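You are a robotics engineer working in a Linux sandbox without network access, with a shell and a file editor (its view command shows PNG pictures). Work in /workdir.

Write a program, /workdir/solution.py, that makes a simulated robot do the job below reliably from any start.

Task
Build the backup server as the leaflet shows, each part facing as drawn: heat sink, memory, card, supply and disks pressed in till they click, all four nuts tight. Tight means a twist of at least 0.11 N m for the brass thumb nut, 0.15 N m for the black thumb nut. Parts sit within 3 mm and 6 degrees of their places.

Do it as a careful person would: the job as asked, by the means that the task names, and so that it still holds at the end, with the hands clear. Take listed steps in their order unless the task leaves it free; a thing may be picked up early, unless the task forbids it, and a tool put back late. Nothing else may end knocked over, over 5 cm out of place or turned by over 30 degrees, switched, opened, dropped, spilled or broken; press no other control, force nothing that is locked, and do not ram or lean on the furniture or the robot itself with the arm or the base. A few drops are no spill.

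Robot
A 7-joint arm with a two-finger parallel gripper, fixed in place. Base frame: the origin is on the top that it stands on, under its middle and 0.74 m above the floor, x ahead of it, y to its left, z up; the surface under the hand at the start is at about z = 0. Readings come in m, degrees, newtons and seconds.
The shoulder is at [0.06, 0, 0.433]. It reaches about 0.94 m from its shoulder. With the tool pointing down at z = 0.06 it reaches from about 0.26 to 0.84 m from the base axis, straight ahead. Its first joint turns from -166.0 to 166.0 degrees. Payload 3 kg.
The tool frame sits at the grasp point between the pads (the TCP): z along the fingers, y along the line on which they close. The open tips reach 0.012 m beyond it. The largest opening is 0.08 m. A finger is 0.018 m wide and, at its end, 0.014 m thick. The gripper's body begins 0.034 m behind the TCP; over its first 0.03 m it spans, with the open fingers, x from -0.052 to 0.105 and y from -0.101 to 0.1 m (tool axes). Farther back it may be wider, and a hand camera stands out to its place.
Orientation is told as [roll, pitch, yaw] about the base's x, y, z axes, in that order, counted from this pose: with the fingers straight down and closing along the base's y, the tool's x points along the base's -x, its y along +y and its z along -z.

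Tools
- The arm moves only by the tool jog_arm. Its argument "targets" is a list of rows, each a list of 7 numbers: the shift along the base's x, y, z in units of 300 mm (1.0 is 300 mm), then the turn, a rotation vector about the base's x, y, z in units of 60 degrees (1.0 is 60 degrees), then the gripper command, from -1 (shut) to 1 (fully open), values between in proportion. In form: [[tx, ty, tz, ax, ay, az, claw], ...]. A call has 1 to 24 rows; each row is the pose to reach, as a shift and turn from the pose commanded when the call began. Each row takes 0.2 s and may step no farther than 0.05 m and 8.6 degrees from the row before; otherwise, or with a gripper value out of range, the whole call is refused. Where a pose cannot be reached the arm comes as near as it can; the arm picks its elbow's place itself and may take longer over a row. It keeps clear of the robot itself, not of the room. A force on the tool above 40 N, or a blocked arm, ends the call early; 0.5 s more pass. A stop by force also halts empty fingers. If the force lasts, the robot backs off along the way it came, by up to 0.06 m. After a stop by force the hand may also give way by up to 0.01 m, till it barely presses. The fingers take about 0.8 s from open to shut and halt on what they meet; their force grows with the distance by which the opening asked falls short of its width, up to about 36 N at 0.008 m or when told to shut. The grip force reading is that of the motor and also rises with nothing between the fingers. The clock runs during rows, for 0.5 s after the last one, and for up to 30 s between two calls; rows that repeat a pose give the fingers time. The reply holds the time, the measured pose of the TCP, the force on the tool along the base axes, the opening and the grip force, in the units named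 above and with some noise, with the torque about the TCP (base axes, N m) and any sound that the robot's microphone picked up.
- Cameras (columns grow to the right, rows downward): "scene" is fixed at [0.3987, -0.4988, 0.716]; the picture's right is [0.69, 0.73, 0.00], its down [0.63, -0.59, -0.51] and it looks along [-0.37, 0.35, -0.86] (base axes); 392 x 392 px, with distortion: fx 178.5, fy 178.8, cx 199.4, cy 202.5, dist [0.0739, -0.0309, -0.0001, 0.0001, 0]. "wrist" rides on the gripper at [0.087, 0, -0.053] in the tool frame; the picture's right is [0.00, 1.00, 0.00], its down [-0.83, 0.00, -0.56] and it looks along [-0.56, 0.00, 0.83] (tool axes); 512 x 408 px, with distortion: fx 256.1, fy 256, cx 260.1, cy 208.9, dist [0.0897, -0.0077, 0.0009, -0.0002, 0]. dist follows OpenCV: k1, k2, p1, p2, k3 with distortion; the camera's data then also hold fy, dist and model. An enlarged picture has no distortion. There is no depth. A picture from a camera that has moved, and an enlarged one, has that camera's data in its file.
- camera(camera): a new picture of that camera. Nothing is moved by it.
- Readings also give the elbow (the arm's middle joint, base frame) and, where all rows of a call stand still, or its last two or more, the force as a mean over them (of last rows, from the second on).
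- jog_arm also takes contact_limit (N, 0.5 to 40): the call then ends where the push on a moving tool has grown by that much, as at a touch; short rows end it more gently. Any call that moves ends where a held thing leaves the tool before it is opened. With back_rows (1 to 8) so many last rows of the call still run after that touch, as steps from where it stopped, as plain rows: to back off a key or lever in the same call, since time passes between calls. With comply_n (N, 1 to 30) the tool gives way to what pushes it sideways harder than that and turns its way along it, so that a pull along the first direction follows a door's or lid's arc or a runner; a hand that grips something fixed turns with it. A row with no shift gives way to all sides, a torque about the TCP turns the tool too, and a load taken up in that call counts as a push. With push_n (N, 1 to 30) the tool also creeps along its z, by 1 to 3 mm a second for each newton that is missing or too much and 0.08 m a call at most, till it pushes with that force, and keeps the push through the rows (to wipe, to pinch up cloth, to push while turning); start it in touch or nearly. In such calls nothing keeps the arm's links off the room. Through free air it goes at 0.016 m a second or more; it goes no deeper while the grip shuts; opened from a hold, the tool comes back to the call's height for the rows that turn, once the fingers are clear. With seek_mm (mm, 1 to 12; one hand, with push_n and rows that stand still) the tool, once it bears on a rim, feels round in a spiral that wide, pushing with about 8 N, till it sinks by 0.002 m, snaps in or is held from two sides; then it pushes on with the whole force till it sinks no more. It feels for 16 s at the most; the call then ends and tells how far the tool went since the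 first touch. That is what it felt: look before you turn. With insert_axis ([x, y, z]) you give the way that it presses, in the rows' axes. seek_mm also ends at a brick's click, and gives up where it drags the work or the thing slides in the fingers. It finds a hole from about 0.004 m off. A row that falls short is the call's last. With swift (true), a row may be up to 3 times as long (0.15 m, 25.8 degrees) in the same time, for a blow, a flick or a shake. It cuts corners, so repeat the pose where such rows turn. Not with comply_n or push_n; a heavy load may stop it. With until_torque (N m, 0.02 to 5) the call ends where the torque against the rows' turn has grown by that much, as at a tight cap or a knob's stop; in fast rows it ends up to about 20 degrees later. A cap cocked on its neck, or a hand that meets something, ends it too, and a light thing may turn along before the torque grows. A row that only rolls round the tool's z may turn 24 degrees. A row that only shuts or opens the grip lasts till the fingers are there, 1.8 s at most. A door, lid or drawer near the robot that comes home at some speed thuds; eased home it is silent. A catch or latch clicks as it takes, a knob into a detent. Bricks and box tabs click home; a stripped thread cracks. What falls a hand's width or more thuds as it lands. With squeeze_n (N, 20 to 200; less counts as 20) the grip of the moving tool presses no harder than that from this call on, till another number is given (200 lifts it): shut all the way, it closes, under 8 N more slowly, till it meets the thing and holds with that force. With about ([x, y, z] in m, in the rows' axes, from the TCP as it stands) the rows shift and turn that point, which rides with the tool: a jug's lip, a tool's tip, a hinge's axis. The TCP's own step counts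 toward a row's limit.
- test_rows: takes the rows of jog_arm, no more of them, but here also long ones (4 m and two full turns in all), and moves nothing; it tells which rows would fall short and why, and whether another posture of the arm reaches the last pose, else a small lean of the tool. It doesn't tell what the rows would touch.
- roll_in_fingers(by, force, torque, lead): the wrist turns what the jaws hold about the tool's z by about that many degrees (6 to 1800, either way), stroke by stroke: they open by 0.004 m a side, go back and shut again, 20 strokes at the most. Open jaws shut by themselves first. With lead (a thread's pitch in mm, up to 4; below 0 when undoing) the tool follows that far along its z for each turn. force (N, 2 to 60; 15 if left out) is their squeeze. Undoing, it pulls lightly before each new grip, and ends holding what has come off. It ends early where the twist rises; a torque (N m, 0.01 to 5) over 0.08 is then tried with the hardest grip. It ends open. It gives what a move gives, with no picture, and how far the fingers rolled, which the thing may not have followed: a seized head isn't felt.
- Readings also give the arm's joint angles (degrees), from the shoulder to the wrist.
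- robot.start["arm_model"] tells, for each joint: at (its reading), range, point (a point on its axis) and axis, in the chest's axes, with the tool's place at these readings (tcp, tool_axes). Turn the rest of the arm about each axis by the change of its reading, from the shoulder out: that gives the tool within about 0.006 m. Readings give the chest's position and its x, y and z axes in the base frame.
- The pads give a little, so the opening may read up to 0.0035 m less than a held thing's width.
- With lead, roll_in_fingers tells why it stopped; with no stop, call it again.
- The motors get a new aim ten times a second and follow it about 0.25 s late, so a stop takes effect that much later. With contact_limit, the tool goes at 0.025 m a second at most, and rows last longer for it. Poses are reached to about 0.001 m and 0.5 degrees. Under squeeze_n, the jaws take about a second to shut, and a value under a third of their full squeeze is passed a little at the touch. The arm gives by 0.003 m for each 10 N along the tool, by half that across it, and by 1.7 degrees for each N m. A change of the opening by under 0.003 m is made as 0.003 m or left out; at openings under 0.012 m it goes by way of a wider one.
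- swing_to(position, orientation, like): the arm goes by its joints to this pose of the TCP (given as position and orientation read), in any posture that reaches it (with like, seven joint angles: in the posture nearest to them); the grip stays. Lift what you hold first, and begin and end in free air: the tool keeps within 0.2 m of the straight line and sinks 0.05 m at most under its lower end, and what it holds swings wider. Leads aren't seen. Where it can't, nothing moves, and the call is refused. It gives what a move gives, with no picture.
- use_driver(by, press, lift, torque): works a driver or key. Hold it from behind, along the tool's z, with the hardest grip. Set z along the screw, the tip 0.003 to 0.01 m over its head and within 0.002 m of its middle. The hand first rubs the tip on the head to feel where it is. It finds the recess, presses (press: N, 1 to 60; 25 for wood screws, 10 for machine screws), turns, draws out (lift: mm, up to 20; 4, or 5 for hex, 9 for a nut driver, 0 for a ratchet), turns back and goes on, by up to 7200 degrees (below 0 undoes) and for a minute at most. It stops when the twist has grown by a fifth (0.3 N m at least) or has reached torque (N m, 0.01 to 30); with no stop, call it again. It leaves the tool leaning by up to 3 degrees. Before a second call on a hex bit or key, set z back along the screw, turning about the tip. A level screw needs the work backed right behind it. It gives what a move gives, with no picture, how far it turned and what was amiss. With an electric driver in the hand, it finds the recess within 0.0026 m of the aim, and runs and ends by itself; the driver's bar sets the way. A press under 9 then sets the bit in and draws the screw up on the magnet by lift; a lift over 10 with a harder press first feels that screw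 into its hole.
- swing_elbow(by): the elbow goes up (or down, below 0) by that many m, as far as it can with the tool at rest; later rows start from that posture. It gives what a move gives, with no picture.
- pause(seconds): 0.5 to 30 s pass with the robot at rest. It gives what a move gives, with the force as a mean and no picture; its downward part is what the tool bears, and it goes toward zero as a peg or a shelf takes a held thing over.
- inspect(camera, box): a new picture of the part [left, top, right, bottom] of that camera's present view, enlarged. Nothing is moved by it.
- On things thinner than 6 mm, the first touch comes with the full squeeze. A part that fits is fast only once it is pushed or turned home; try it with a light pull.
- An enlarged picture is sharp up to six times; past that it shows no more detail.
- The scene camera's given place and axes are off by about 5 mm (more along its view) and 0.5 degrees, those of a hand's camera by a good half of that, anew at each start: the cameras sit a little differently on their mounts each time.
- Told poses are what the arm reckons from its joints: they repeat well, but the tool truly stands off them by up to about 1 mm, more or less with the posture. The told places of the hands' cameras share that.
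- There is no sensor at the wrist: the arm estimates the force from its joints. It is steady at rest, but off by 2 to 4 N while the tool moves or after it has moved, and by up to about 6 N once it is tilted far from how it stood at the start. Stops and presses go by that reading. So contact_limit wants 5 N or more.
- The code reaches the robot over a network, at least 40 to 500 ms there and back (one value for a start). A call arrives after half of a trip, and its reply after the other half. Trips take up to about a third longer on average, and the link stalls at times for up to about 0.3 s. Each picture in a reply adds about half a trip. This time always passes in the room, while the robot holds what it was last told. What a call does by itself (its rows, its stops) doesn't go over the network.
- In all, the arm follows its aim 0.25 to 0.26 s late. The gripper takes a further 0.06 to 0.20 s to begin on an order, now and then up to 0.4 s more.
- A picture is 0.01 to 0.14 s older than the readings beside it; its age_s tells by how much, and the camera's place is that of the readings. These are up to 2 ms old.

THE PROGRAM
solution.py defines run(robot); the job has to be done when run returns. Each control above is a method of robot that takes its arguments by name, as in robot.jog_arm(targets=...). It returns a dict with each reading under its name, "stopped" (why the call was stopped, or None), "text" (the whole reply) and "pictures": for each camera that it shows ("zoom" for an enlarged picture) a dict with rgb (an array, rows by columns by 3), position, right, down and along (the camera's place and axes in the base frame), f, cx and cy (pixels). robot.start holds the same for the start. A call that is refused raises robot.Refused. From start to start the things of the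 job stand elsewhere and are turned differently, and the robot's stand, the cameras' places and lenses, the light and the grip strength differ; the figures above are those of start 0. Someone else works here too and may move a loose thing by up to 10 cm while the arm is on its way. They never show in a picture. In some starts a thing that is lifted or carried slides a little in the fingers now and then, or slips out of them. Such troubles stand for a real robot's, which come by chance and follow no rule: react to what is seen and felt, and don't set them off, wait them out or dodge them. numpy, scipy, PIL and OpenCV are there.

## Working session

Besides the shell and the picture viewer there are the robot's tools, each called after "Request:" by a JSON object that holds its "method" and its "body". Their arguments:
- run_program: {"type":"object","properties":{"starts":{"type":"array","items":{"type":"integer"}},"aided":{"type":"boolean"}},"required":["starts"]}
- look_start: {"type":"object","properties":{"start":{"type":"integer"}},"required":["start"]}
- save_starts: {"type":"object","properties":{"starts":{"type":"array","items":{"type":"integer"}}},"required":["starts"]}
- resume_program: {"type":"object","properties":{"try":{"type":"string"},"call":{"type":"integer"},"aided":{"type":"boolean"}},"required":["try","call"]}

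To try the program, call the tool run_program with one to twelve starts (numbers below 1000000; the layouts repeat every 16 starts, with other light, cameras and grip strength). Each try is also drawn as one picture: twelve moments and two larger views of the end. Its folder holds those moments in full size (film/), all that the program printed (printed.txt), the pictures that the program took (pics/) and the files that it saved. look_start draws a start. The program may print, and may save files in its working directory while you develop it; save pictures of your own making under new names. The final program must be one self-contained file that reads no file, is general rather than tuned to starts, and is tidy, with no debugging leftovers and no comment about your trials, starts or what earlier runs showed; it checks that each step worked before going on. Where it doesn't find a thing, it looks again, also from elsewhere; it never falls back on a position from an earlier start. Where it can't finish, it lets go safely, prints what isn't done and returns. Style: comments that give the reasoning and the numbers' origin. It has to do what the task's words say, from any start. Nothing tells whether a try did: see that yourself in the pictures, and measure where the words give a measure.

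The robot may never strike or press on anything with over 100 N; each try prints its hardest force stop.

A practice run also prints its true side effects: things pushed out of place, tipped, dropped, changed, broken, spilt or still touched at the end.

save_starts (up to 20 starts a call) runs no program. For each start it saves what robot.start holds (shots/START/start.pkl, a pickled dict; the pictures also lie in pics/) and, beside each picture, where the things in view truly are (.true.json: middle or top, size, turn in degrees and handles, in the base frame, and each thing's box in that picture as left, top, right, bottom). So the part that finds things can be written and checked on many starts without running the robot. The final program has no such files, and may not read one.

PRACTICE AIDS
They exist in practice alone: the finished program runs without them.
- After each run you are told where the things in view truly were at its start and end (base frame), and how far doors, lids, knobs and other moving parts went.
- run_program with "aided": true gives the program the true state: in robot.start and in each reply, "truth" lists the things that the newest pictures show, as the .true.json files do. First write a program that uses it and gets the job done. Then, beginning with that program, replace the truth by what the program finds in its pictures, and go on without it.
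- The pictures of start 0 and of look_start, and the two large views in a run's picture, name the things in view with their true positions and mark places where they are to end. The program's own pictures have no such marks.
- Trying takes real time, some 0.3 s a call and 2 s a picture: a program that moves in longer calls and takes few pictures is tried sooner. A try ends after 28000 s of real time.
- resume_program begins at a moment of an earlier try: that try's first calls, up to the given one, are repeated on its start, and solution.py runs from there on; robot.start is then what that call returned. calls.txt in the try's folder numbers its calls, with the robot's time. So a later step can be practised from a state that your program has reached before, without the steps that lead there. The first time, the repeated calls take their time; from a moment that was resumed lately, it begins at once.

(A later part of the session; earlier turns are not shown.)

```bash
cd /workdir && wc src/*.py && cat src/10_geometry.py src/20_arm.py
```

```text
   149    630   5269 src/10_geometry.py
   423   2704  21806 src/20_arm.py
   526   4088  32380 src/30_vision.py
   158   1357  10143 src/40_parts.py
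   459   3242  27676 src/45_scene.py
   461   3632  28510 src/50_handling.py
   297   1868  16225 src/60_building.py
    41    192   1720 src/70_main.py
  2514  17713 143729 total
import contextlib
import itertools
import math
import re

import cv2
import numpy as np
from scipy.optimize import least_squares
from scipy.spatial.transform import Rotation

# Lengths are in metres and angles in degrees; part drawings are in millimetres.
MM = 0.001
X, Y, Z = np.eye(3)
SIDES = (1, -1)


class Trouble(Exception):
    """A step did not work out; the caller may try again."""


class Hindered(Trouble):
    """The arm could not work in the pose that was chosen; another pose may do."""


class Lost(Trouble):
    """A part is nowhere to be seen, so another try is of no use."""


def rot(axis, degrees):
    """Rotation matrices about x, y or z (axis 0, 1 or 2) for any array of angles."""
    angle = np.radians(np.asarray(degrees, float))
    i, j = (axis + 1) % 3, (axis + 2) % 3
    R = np.zeros(angle.shape + (3, 3))
    R[..., axis, axis] = 1
    R[..., i, i] = R[..., j, j] = np.cos(angle)
    R[..., j, i] = np.sin(angle)
    R[..., i, j] = -np.sin(angle)
    return R


def turn_by(rotation_vector):
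    return Rotation.from_rotvec(rotation_vector, degrees=True).as_matrix()


def turn_between(first, second):
    """The rotation vector, in the outer frame, that takes one orientation to another."""
    return Rotation.from_matrix(second @ first.T).as_rotvec(degrees=True)


def wrap(degrees, period=360):
    return (degrees + period / 2) % period - period / 2


def norm(v):
    return np.linalg.norm(v, axis=-1)


def unit(v):
    return v / np.maximum(norm(v), 1e-12)[..., None]


class Pose:
    """A rigid placement; `@` chains poses or places points."""

    def __init__(self, t=(0, 0, 0), R=np.eye(3)):
        self.t, self.R = np.array(t, float), np.array(R, float)

    def __matmul__(self, other):
        if isinstance(other, Pose):
            return Pose(self.t + self.R @ other.t, self.R @ other.R)
        return np.asarray(other) @ self.R.T + self.t

    @property
    def inv(self):
        return Pose(-self.R.T @ self.t, self.R.T)

    @property
    def yaw(self):
        return math.degrees(math.atan2(self.R[1, 0], self.R[0, 0]))

    @property
    def tilt(self):
        return math.degrees(math.acos(np.clip(self.R[2, 2], -1, 1)))

    def squared(self):
        """The same pose rid of rounding errors, which otherwise grow with each correction."""
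        return Pose(self.t, Rotation.from_matrix(self.R).as_matrix())

    def shifted(self, by):
        return Pose(self.t + by, self.R)

    def towards(self, other, share):
        return Pose(self.t + share * (other.t - self.t), turn_by(share * turn_between(self.R, other.R)) @ self.R)


def at(x, y, z, yaw=0):
    """A pose given in millimetres."""
    return Pose(np.array([x, y, z]) * MM, rot(2, yaw))


class Boxes:
    """Oriented boxes: centres, axes (as columns) and half sizes."""

    def __init__(self, centres, axes, halves):
        self.centres, self.axes, self.halves = centres, axes, halves

    @staticmethod
    def of(spans):
        """From rows of (x0, x1, y0, y1, z0, z1) in millimetres."""
        spans = np.array(spans, float).reshape(-1, 3, 2) * MM
        return Boxes(spans.mean(2), np.tile(np.eye(3), (len(spans), 1, 1)), abs(spans[..., 1] - spans[..., 0]) / 2)

    @staticmethod
    def join(sets):
        sets = list(sets) + [Boxes.of([])]
        return Boxes(*(np.concatenate([getattr(s, name) for s in sets]) for name in ("centres", "axes", "halves")))

    def placed(self, pose):
        return Boxes(pose @ self.centres, pose.R @ self.axes, self.halves)

    def lattice(self, spacing):
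        """Points throughout the boxes."""
        return np.concatenate([
            centre + np.array(list(itertools.product(*(np.linspace(-h, h, 2 + int(2 * h / spacing)) for h in half)))) @ axes.T
            for centre, axes, half in zip(self.centres, self.axes, self.halves)])

    def distances(self, points):
        local = np.einsum("kji,nkj->nki", self.axes, points[:, None] - self.centres)
        return norm(np.maximum(abs(local) - self.halves, 0)).min(1)

    def gaps(self, origins, turns, others, far=0.04):
        """For each placement of these boxes, a lower bound (at most `far`) on their distance to the others."""
        centres = origins[:, None] + np.einsum("nij,mj->nmi", turns, self.centres)
        local = np.einsum("kji,nmkj->nmki", others.axes, centres[:, :, None] - others.centres, optimize=True)
        rough = norm(np.maximum(abs(local) - others.halves, 0)) - norm(self.halves)[:, None]
        n, m, k = np.nonzero(rough < far)
        # Separating-axis test in the frame of the other box: six face normals and nine edge pairs.
        mine = others.axes[k].transpose(0, 2, 1) @ turns[n] @ self.axes[m]
        edges = mine.transpose(0, 2, 1)
        crossed = np.cross(np.eye(3)[None, :, None], edges[:, None]).reshape(-1, 9, 3)
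        crossed = np.where(norm(crossed)[..., None] > 1e-3, unit(crossed), X)
        normals = np.concatenate([np.broadcast_to(np.eye(3), edges.shape), edges, crossed], 1)
        apart = (abs(normals @ local[n, m, k][..., None]) - abs(normals) @ others.halves[k][..., None]
                 - abs(normals @ mine) @ self.halves[m][..., None])
        result = np.full(len(origins), far)
        np.minimum.at(result, n, apart[..., 0].max(1))
        return result


# ---------------------------------------------------------------------------------------------------------------------
# The arm: kinematics, clearance and motion
# ---------------------------------------------------------------------------------------------------------------------

# Link offsets and joint ranges as robot.start["arm_model"] gives them, reduced to the all-zero posture.
SHOULDER = np.array([0.06, 0, 0.433])
UPPER_ARM = np.array([0.0825, 0, 0.316])
FOREARM = np.array([-0.0825, 0, 0.384])
WRIST_TO_TCP = np.array([-0.088, 0, 0.207])
JOINT_RANGE = np.array([[-164, 164], [-99, 99], [-164, 164], [6, 174], [-164, 164], [-33, 179], [-209, 119]], float)
DOWN = np.diag([-1.0, 1, -1])  # the tool's axes at orientation [0, 0, 0]
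FULL_OPENING = 0.08
OUT_OF_REACH = "out of reach"

# Outlines, from the data sheet and pictures of the robot. Tool frame: palm (two steps), box on its back, camera,
# camera strut and flange; then the handle and the cable plug.
HAND = Boxes.of([(-21, 21, -102, 102, -55, -34), (-29, 29, -103, 103, -100, -55), (-53, -20, -19, 19, -73, -34),
                 (74, 111, -15, 15, -80, -46), (25, 80, -6, 6, -97, -65), (-45, 45, -45, 45, -160, -100)])
FITTINGS = Boxes.of([(0, 75, -80, 0, -138, -102), (-35, 0, 0, 112, -118, -78)])
WRIST = Boxes.of([(-135, 50, -60, 60, -55, 55)])  # in the frame after joint 6
LOWER_FOREARM = Boxes.of([(-55, 55, -125, 125, -200, 55)])  # in the frame after joint 5
# The mounting plate overhangs the table; on it stand the foot and the column, here as balls (x, y, z, radius).
# The sizes include the berth that the arm itself gives them, as test_rows tells it.
PLATE = Boxes.of([(-300, 145, -130, 215, 64, 101)])
COLUMN = np.r_[[(45, 62, 163, 46), (66, 27, 166, 72), (71, 6, 165, 87), (66, 19, 127, 72), (66, 8, 185, 81)],
               np.linspace((60, 0, 240, 68), (60, 0, 500, 78), 11)] * MM
# With the elbow folded, the wrist comes close to the shoulder's housing. Balls after joint 1, joint 5 and joint 6:
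HOUSING = np.array([(0, y, 0, 56) for y in (-74, -37, 0, 37, 74)] + [(0, 0, -z, 57) for z in range(40, 201, 40)]) * MM
FOREARM_BALLS = np.array([(0, 85, 0, 46), (0, 45, 0, 48), (0, 85, -60, 40), (0, 75, -120, 35), (0, 30, -200, 55)]) * MM
WRIST_BALLS = np.array([(0, 0, 0, 52), (-44, 0, 0, 48), (-88, 0, -40, 46), (-88, 0, 0, 46), (-88, 0, 60, 45)]) * MM
LINK_MARGIN = 0.016  # the arm stops when these come about this close
SWING_MARGIN = 0.028  # swing_to keeps this much farther off them than jog_arm does


def fingers(opening):
    """Pad and two steps of the slanted shank of each finger, in the tool frame."""
    half = opening / MM / 2
    steps = [(9, 0, 14, -9, 12), (9.5, 6, 22, -22, -9), (10.5, 14, 27, -34, -22)]
    return Boxes.of([(-x, x, side * (half + y0), side * (half + y1), z0, z1)
                     for side in (1, -1) for x, y0, y1, z0, z1 in steps])


def tool_turn(yaw, lean=0):
    """Tool axes for a yaw, leaning about the closing line; a positive lean raises the camera."""
    return rot(2, yaw) @ rot(1, lean) @ DOWN


def forward(q):
    """TCP, tool axes, wrist centre and the axes after joints 5 and 6, for an array of postures."""
    upper = rot(2, q[..., 0]) @ rot(1, q[..., 1]) @ rot(2, q[..., 2])
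    fore = upper @ rot(1, q[..., 3])
    wrist = SHOULDER + upper @ UPPER_ARM + fore @ FOREARM
    fifth = fore @ rot(2, q[..., 4])
    sixth = fifth @ rot(1, q[..., 5])
    return wrist + sixth @ WRIST_TO_TCP, sixth @ rot(2, q[..., 6]), wrist, fifth, sixth


def postures(pose, step=3.0):
    """All postures that reach a pose: joint 7 is swept, the rest follows in closed form."""
    q7 = np.arange(*JOINT_RANGE[6], step)
    sixth = pose.R @ rot(2, -q7)
    to_shoulder = SHOULDER - pose.t + sixth @ WRIST_TO_TCP
    a, b = norm(UPPER_ARM), norm(FOREARM)
    found = []
    with np.errstate(invalid="ignore"):
        q4 = np.degrees(np.arccos((norm(to_shoulder) ** 2 - a * a - b * b) / (2 * a * b))
                        + math.atan2(UPPER_ARM[0], UPPER_ARM[2]) - math.atan2(FOREARM[0], FOREARM[2]))
        from_fore = -(FOREARM + rot(1, -q4) @ UPPER_ARM)
        from_sixth = np.einsum("nji,nj->ni", sixth, to_shoulder)
        spread = np.arccos(from_fore[:, 2] / np.hypot(from_sixth[:, 0], from_sixth[:, 2]))
        for wrist_side in (1, -1):
            q6 = wrap(np.degrees(wrist_side * spread - np.arctan2(from_sixth[:, 0], from_sixth[:, 2])))
            v = np.einsum("nij,nj->ni", rot(1, q6), from_sixth)
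            q5 = wrap(np.degrees(np.arctan2(from_fore[:, 1], from_fore[:, 0]) - np.arctan2(v[:, 1], v[:, 0])))
            upper = sixth @ rot(1, -q6) @ rot(2, -q5) @ rot(1, -q4)
            for s in (1, -1):
                q1, q2, q3 = np.degrees([np.arctan2(s * upper[:, 1, 2], s * upper[:, 0, 2]),
                                         s * np.arccos(np.clip(upper[:, 2, 2], -1, 1)),
                                         np.arctan2(s * upper[:, 2, 1], -s * upper[:, 2, 0])])
                found.append(np.stack([q1, q2, q3, q4, q5, q6, q7], 1))
        found = np.concatenate(found)
        return found[joint_room(found) > 0.5]


def joint_room(q):
    return np.minimum(q - JOINT_RANGE[:, 0], JOINT_RANGE[:, 1] - q).min(-1)


def body_gaps(boxes, origins, turns):
    """Distance of tool-frame boxes from the robot's own plate and column."""
    gaps = boxes.gaps(origins, turns, PLATE)
    local = np.einsum("nji,nkj->nki", turns, COLUMN[:, :3] - origins[:, None])
    local = np.einsum("mji,nkmj->nkmi", boxes.axes, local[:, :, None] - boxes.centres, optimize=True)
    return np.minimum(gaps, (norm(np.maximum(abs(local) - boxes.halves, 0)) - COLUMN[:, 3:]).min((1, 2)))


def shoulder_gaps(q):
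    """Distance of the forearm and the wrist from the shoulder's housing, for an array of postures."""
    _, _, wrist, fifth, sixth = forward(q)
    balls = np.concatenate([fifth @ FOREARM_BALLS[:, :3].T, sixth @ WRIST_BALLS[:, :3].T], 2) + (wrist - SHOULDER)[..., None]
    apart = norm((rot(2, -q[:, 0]) @ balls).transpose(0, 2, 1)[:, :, None] - HOUSING[:, :3])
    return (apart - np.r_[FOREARM_BALLS, WRIST_BALLS][:, 3:] - HOUSING[:, 3]).min((1, 2))


def leeway(q):
    """How far (degrees) postures are from the joints' ends, or from the shoulder's housing at 3 mm a degree."""
    return np.minimum(joint_room(q), (shoulder_gaps(q) - LINK_MARGIN) / 0.003) if len(q) else np.zeros(0)


def stack(poses):
    return np.array([p.t for p in poses]), np.array([p.R for p in poses])


def line(first, last, spacing=0.01):
    count = 2 + int(max(norm(last.t - first.t) / spacing, norm(turn_between(first.R, last.R)) / 7))
    return [first.towards(last, share) for share in np.linspace(0, 1, count)]


class Clearance:
    """How much room the arm has among given obstacles, with a given opening and load (tool frame)."""

    def __init__(self, obstacles, opening, load=None):
        self.obstacles, self.opening = obstacles, opening
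        self.hand = Boxes.join([HAND, fingers(opening)] + ([] if load is None else [load]))
        self.moving = Boxes.join([self.hand, FITTINGS])

    def gaps(self, origins, turns):
        """For each pose of the tool, its distance from the things and from the robot's own body."""
        return self.moving.gaps(origins, turns, self.obstacles), body_gaps(self.hand, origins, turns)

    def to_things(self, poses):
        return self.moving.gaps(*stack(poses), self.obstacles).min()

    def to_body(self, poses):
        return body_gaps(self.hand, *stack(poses)).min()

    def are_open(self, things, body):
        """Whether a swing can begin or end at such distances."""
        return (things > 0.028) & (body > SWING_MARGIN + 0.004)

    def of_links(self, q):
        _, _, wrist, fifth, sixth = forward(q)
        return np.minimum.reduce([WRIST.gaps(wrist, sixth, self.obstacles), body_gaps(WRIST, wrist, sixth) + 0.01,
                                  LOWER_FOREARM.gaps(wrist, fifth, self.obstacles), shoulder_gaps(q) - LINK_MARGIN])

    def of_postures(self, q):
        things, body = self.gaps(*forward(q)[:2])
        return np.minimum.reduce([things, self.of_links(q), 4 * (body - SWING_MARGIN) + 0.01])

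    def joint_room(self, poses):
        """How far (degrees) the joints stay from their ends along these poses, in the best posture that is clear."""
        choices, room = posture_choices(poses, np.zeros(7))
        return room[self.of_links(choices) > 0.012].max(initial=0) if len(choices) else 0

    def ways_out(self, poses):
        """Ways from the first pose to open air, shortest first: straight up, then level, outwards or sideways."""
        tool = poses[0]
        headings = rot(2, [0, 45, -45, 90, -90]) @ unit((tool.t - SHOULDER) * [1, 1, 0])
        shifts = np.arange(0, 0.23, 0.01)[:, None, None, None] * Z + headings[:, None] * np.arange(0, 0.12, 0.01)[:, None]
        origins = tool.t + shifts.reshape(-1, 3)
        things, body = np.reshape(self.gaps(origins, np.tile(tool.R, (len(origins), 1, 1))), (2, *shifts.shape[:3]))
        clear = ((np.minimum.accumulate(body[:, :1, :1]) > min(body[0, 0, 0], 0) - 0.002) & self.are_open(things, body)
                 & (np.minimum.accumulate(things, 2) > 0.011) & (np.minimum.accumulate(body, 2) > 0))
        shifts = sorted(shifts[clear], key=lambda shift: shift[2] + 1.3 * norm(shift[:2]) - 0.2 * shift @ headings[0])
        while shifts:
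            way = [tool.shifted(shifts[0] * Z), tool.shifted(shifts[0])]
            if self.joint_room(way[::-1] + poses) > 2:
                yield way
            shifts = [shift for shift in shifts if norm(shift - shifts[0]) > 0.018]


def posture_choices(poses, near):
    """Postures for the first pose, best first, from which the following poses can be reached in the same manner."""
    start = postures(poses[0])
    room = leeway(start)
    for pose in poses[1:]:
        later = postures(pose)
        if not len(start) or not len(later):
            return start[:0], room[:0]
        # Joints 1 and 3 trade off freely while the upper arm is upright, so the wrist and elbow tell the manner.
        change = abs(start[:, None, 3:] - later[None, :, 3:]).max(2)
        change = np.maximum(change, abs(start[:, None, :3] - later[None, :, :3]).max(2) / 3)
        room = np.minimum(room, np.where(change < 35, leeway(later)[None] - change / 20, -1).max(1))
    cost = (-12 * np.minimum(room, 12) + 0.25 * abs(start - near).max(1) + 2 * np.maximum(abs(start[:, 1]) - 50, 0)
            + 0.3 * abs(start[:, 2]))
    order = np.argsort(cost)
    order = order[room[order] > 0]
    return start[order], room[order]


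def joint_line(first, last, spacing=2.5):
    return np.linspace(first, last, 2 + int(abs(last - first).max() / spacing))


def plan_path(start, goal, clearance, random):
    """Corner postures of a clear path in joint space, or None. Low paths with a wide berth are tried first."""
    ends = np.array([start, goal])
    end_tcp, end_turns = forward(ends)[:2]
    end_gaps = clearance.of_postures(ends)
    if end_gaps.min() < 0.002:
        return None
    least_down = min(0.7, -end_turns[:, 2, 2].max() - 0.1)  # the tool stays within 45 degrees of pointing down

    def clear(q, berth):
        tcp, turns = forward(q)[:2]
        if tcp[:, 2].max() > end_tcp[:, 2].max() + headroom:
            return False
        # An end may itself lie closer to something; the berth asked for grows with the distance from it.
        wanted = np.clip((end_gaps - 0.002 + 0.15 * norm(tcp[:, None] - end_tcp)).min(1), 0.002, berth)
        return (-turns[:, 2, 2]).min() > least_down and (clearance.of_postures(q) >= wanted).all()

    def free(a, b, berth):
        q = joint_line(a, b)
        return clear(q[::4], berth) and clear(q, berth)

    def sample():
        q = start + (goal - start) * random.uniform(-0.1, 1.1)
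        q += random.normal(0, 1, 7) * [15, 12, 15, 10, 20, 15, 25] * random.uniform(0.3, 2) - [0, 8, 0, 4, 0, 0, 0]
        return np.clip(q, JOINT_RANGE[:, 0] + 3, JOINT_RANGE[:, 1] - 3)

    for berth, headroom, rounds in ((0.03, 0.1, 120), (0.02, 0.14, 200), (0.018, 0.3, 200), (0.010, 1, 400)):
        if free(start, goal, berth):
            return [goal]
        trees = [[start]], [[goal]]  # each entry is the path from that end to a node
        for _ in range(rounds):
            q = sample()
            if not clear(q[None], berth):
                continue
            links = []
            for tree in trees:
                nearest = sorted(tree, key=lambda path: norm(path[-1] - q) + 10 * len(path))[:2]
                links.append(next((path for path in nearest if free(path[-1], q, berth)), None))
                if links[-1]:
                    tree.append(links[-1] + [q])
            if all(links):
                path, corners = links[0] + [q] + links[1][::-1], []
                while len(path) > 1:
                    skip = next(i for i in range(len(path) - 1, 0, -1) if i == 1 or free(path[0], path[i], berth))
                    path = path[skip:]
                    corners.append(path[0])
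                return corners
    return None


def routes(first, last):
    """Ways for the tool round the robot from one pose to another: ever higher and wider, and turning either way."""
    offsets = [pose.t - SHOULDER for pose in (first, last)]
    bearings, radii = np.array([(math.degrees(math.atan2(v[1], v[0])), norm(v[:2])) for v in offsets]).T
    short = wrap(Pose(R=last.R @ first.R.T).yaw)
    for lift, bulge in sorted(itertools.product((0, 0.03, 0.07, 0.12), (0, 0.04, 0.09)), key=sum):
        level = max(first.t[2], last.t[2]) + lift
        for turn in (short, short - math.copysign(360, short)):
            lean = turn_between(first.R, rot(2, -turn) @ last.R)
            yield turn, [Pose(SHOULDER * X + level * Z + rot(2, np.interp(s, (0, 1), bearings)) @ X
                              * (np.interp(s, (0, 1), radii) + bulge * math.sin(math.pi * s)),
                              rot(2, s * turn) @ turn_by(s * lean) @ first.R) for s in np.linspace(0, 1, 9)] + [last]


def through(corners, spacing):
    """Poses along the straight lines between corners, less the first."""
    return [pose for a, b in zip(corners, corners[1:]) for pose in line(a, b, spacing)[1:]]


class Arm:
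    """The robot's controls, with the commanded pose kept track of."""

    def __init__(self, robot):
        self.robot = robot
        self.random = np.random.default_rng(0)
        self.opening = FULL_OPENING  # as commanded
        self.heard = ""
        self.has_lost_load = False
        self.note(robot.start)
        self.aim = self.pose

    def note(self, reply):
        self.reply = reply
        self.pose = Pose(reply["position"], Rotation.from_euler("xyz", reply["orientation"], degrees=True).as_matrix() @ DOWN)
        self.q = np.array(reply["joint angles"])
        self.width = reply["width"]
        self.force = np.array(reply.get("mean force", reply["ft_force"]))
        self.heard += "".join(re.findall("heard:.*", reply["text"]))
        if "left the tool" in (reply.get("stopped") or ""):
            self.aim, self.has_lost_load = self.pose, True
            raise Trouble("the part slipped out of the fingers")
        return reply

    @property
    def has_clicked(self):
        """A catch takes with a snap and comes undone with a pop."""
        return self.heard.rfind("snap") > self.heard.rfind("pop")

    def rows(self, poses, openings=None):
        return [[*map(float, (p.t - self.aim.t) / 0.3), *map(float, turn_between(self.aim.R, p.R) / 60),
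                 float(2 * opening / FULL_OPENING - 1)] for p, opening in zip(poses, openings or itertools.repeat(self.opening))]

    def run_rows(self, poses, openings=None, **options):
        """One jog_arm call through these poses; returns why it stopped early, or None."""
        reply = self.robot.jog_arm(targets=self.rows(poses, openings), **options)
        self.opening = openings[-1] if openings else self.opening
        self.note(reply)
        stopped = reply["stopped"] or (OUT_OF_REACH if OUT_OF_REACH in reply["text"] else None)
        self.aim = self.pose if stopped or "push_n" in options else poses[-1]
        return stopped

    def follow(self, corners, step=0.02, **options):
        """Goes along straight lines; returns why it stopped early, or None."""
        poses = through([self.aim] + list(corners), step) + [corners[-1]]
        for first in range(0, len(poses), 24):
            stopped = self.run_rows(poses[first:first + 24], **options)
            if stopped:
                return stopped
        return None

    def shift(self, by, **options):
        return self.follow([self.aim.shifted(by)], **options)

    def go(self, *corners, step=0.02):
        """Moves through free air, where any stop is trouble."""
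        stopped = self.follow(corners, step)
        if stopped:
            raise Hindered("the arm stopped on its way: " + stopped)

    def settle(self, goal, point=0 * Z):
        """Goes to a nearby pose, with a point of the tool's frame right on its place.

        The joints stick and slip, so the arm stops up to 1 mm off its aim; but its readings tell by how much.
        """
        aim = goal
        for gain in (0.7, 0.5, 0.5, 0.4, 0.4, 0.4):
            self.go(aim, step=0.008)
            miss = goal @ point - self.pose @ point
            LOG("    settle", miss / MM, turn_between(self.pose.R, goal.R))
            if norm(miss[:2]) < 0.55 * MM and abs(miss[2]) < 1 * MM:
                break
            aim = aim.shifted(gain * miss)

    def can_follow(self, corners):
        return "fall short" not in self.robot.test_rows(targets=self.rows(corners))["text"]

    def can_reach(self, pose, opening):
        """Whether, by the arm's own reckoning, some posture reaches this pose clear of the robot itself."""
        text = self.robot.test_rows(targets=self.rows([pose], [opening]))["text"]
        return "fall short" not in text or "another posture" in text

    def set_opening(self, opening):
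        self.opening = opening
        # Letting go of a part that has latched can jolt the arm into a stop, which also halts the fingers.
        if self.run_rows([self.aim] * 2) and opening:
            self.run_rows([self.aim] * 2)

    def swing(self, goal_q):
        """Follows the straight line in joint space, in stretches short enough for swing_to to take them directly."""
        q, stretch = joint_line(self.q, goal_q)[1:], 12
        while len(q):
            end = q[:stretch][-1]
            tcp, turn = forward(end)[:2]
            orientation = Rotation.from_matrix(turn @ DOWN).as_euler("xyz", degrees=True)
            try:
                reply = self.note(self.robot.swing_to(position=tcp.tolist(), orientation=orientation.tolist(), like=end.tolist()))
            except self.robot.Refused:
                if stretch == 1:
                    return False
                stretch //= 2
                continue
            self.aim = self.pose if reply["stopped"] else Pose(tcp, turn)
            if reply["stopped"]:
                raise Hindered("the arm stopped on its way: " + reply["stopped"])
            q = q[stretch:]
        return True

    def is_well_placed(self, poses, clearance):
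        """Whether the present posture, carried on through these poses, keeps the links off things and off each other."""
        q = self.q[None]
        for options in map(postures, poses):
            if not len(options):
                return False
            q = options[np.argmin(abs(options - q) @ [0.3, 0.3, 0.3, 0.3, 1, 0.3, 1])][None]
            if shoulder_gaps(q)[0] < min(0.04, shoulder_gaps(options).max() - 0.015):
                return False
        return clearance.of_links(q)[0] > 0.008 and joint_room(self.q) > 0.5

    def rise(self, clearance):
        """Gets the hand into open air, or at least up as far as it goes."""
        if clearance.are_open(*clearance.gaps(*stack([self.aim])))[0]:
            return
        for way in itertools.islice(clearance.ways_out([self.aim]), 15):
            if self.can_follow(way) and not self.follow(way):
                return
        self.shift(0.04 * Z, step=0.01)

    def travel(self, poses, clearance):
        """Goes to the first pose through free air, in a posture that can go on through the others, if it can."""
        self.rise(clearance)
        berth = np.clip(clearance.to_things([self.aim, poses[0]]) - 0.002, 0.003, 0.025)
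        failed = []
        for turn, route in routes(self.aim, poses[0]):
            way = through([self.aim] + route, 0.02)
            if failed.count(turn) < 3 and clearance.to_things(way) > berth and clearance.to_body(way) > 0.008:
                if self.can_follow(route + poses[1:]):
                    stopped = self.follow(route, 0.04)
                    if stopped not in (None, OUT_OF_REACH):
                        raise Hindered("the arm stopped on its way: " + stopped)
                    if not stopped and self.is_well_placed(poses, clearance) and self.can_follow(poses):
                        return True
                    break
                failed.append(turn)
        # The arm does not get there in its present manner, so it changes its posture on the way.
        LOG("swing", self.q.round(), len(failed))
        choices = posture_choices(poses, self.q)[0]
        if len(choices):
            choices = choices[clearance.of_links(choices) > 0.012]
        for _ in range(4):
            if not len(choices):
                break
            goal = choices[0]
            choices = choices[abs(choices - goal)[:, 4:].max(1) > 12]
            corners = plan_path(self.q, goal, clearance, self.random)
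            if corners and all(self.swing(corner) for corner in corners) and self.can_follow(poses):
                return True
        return False
```

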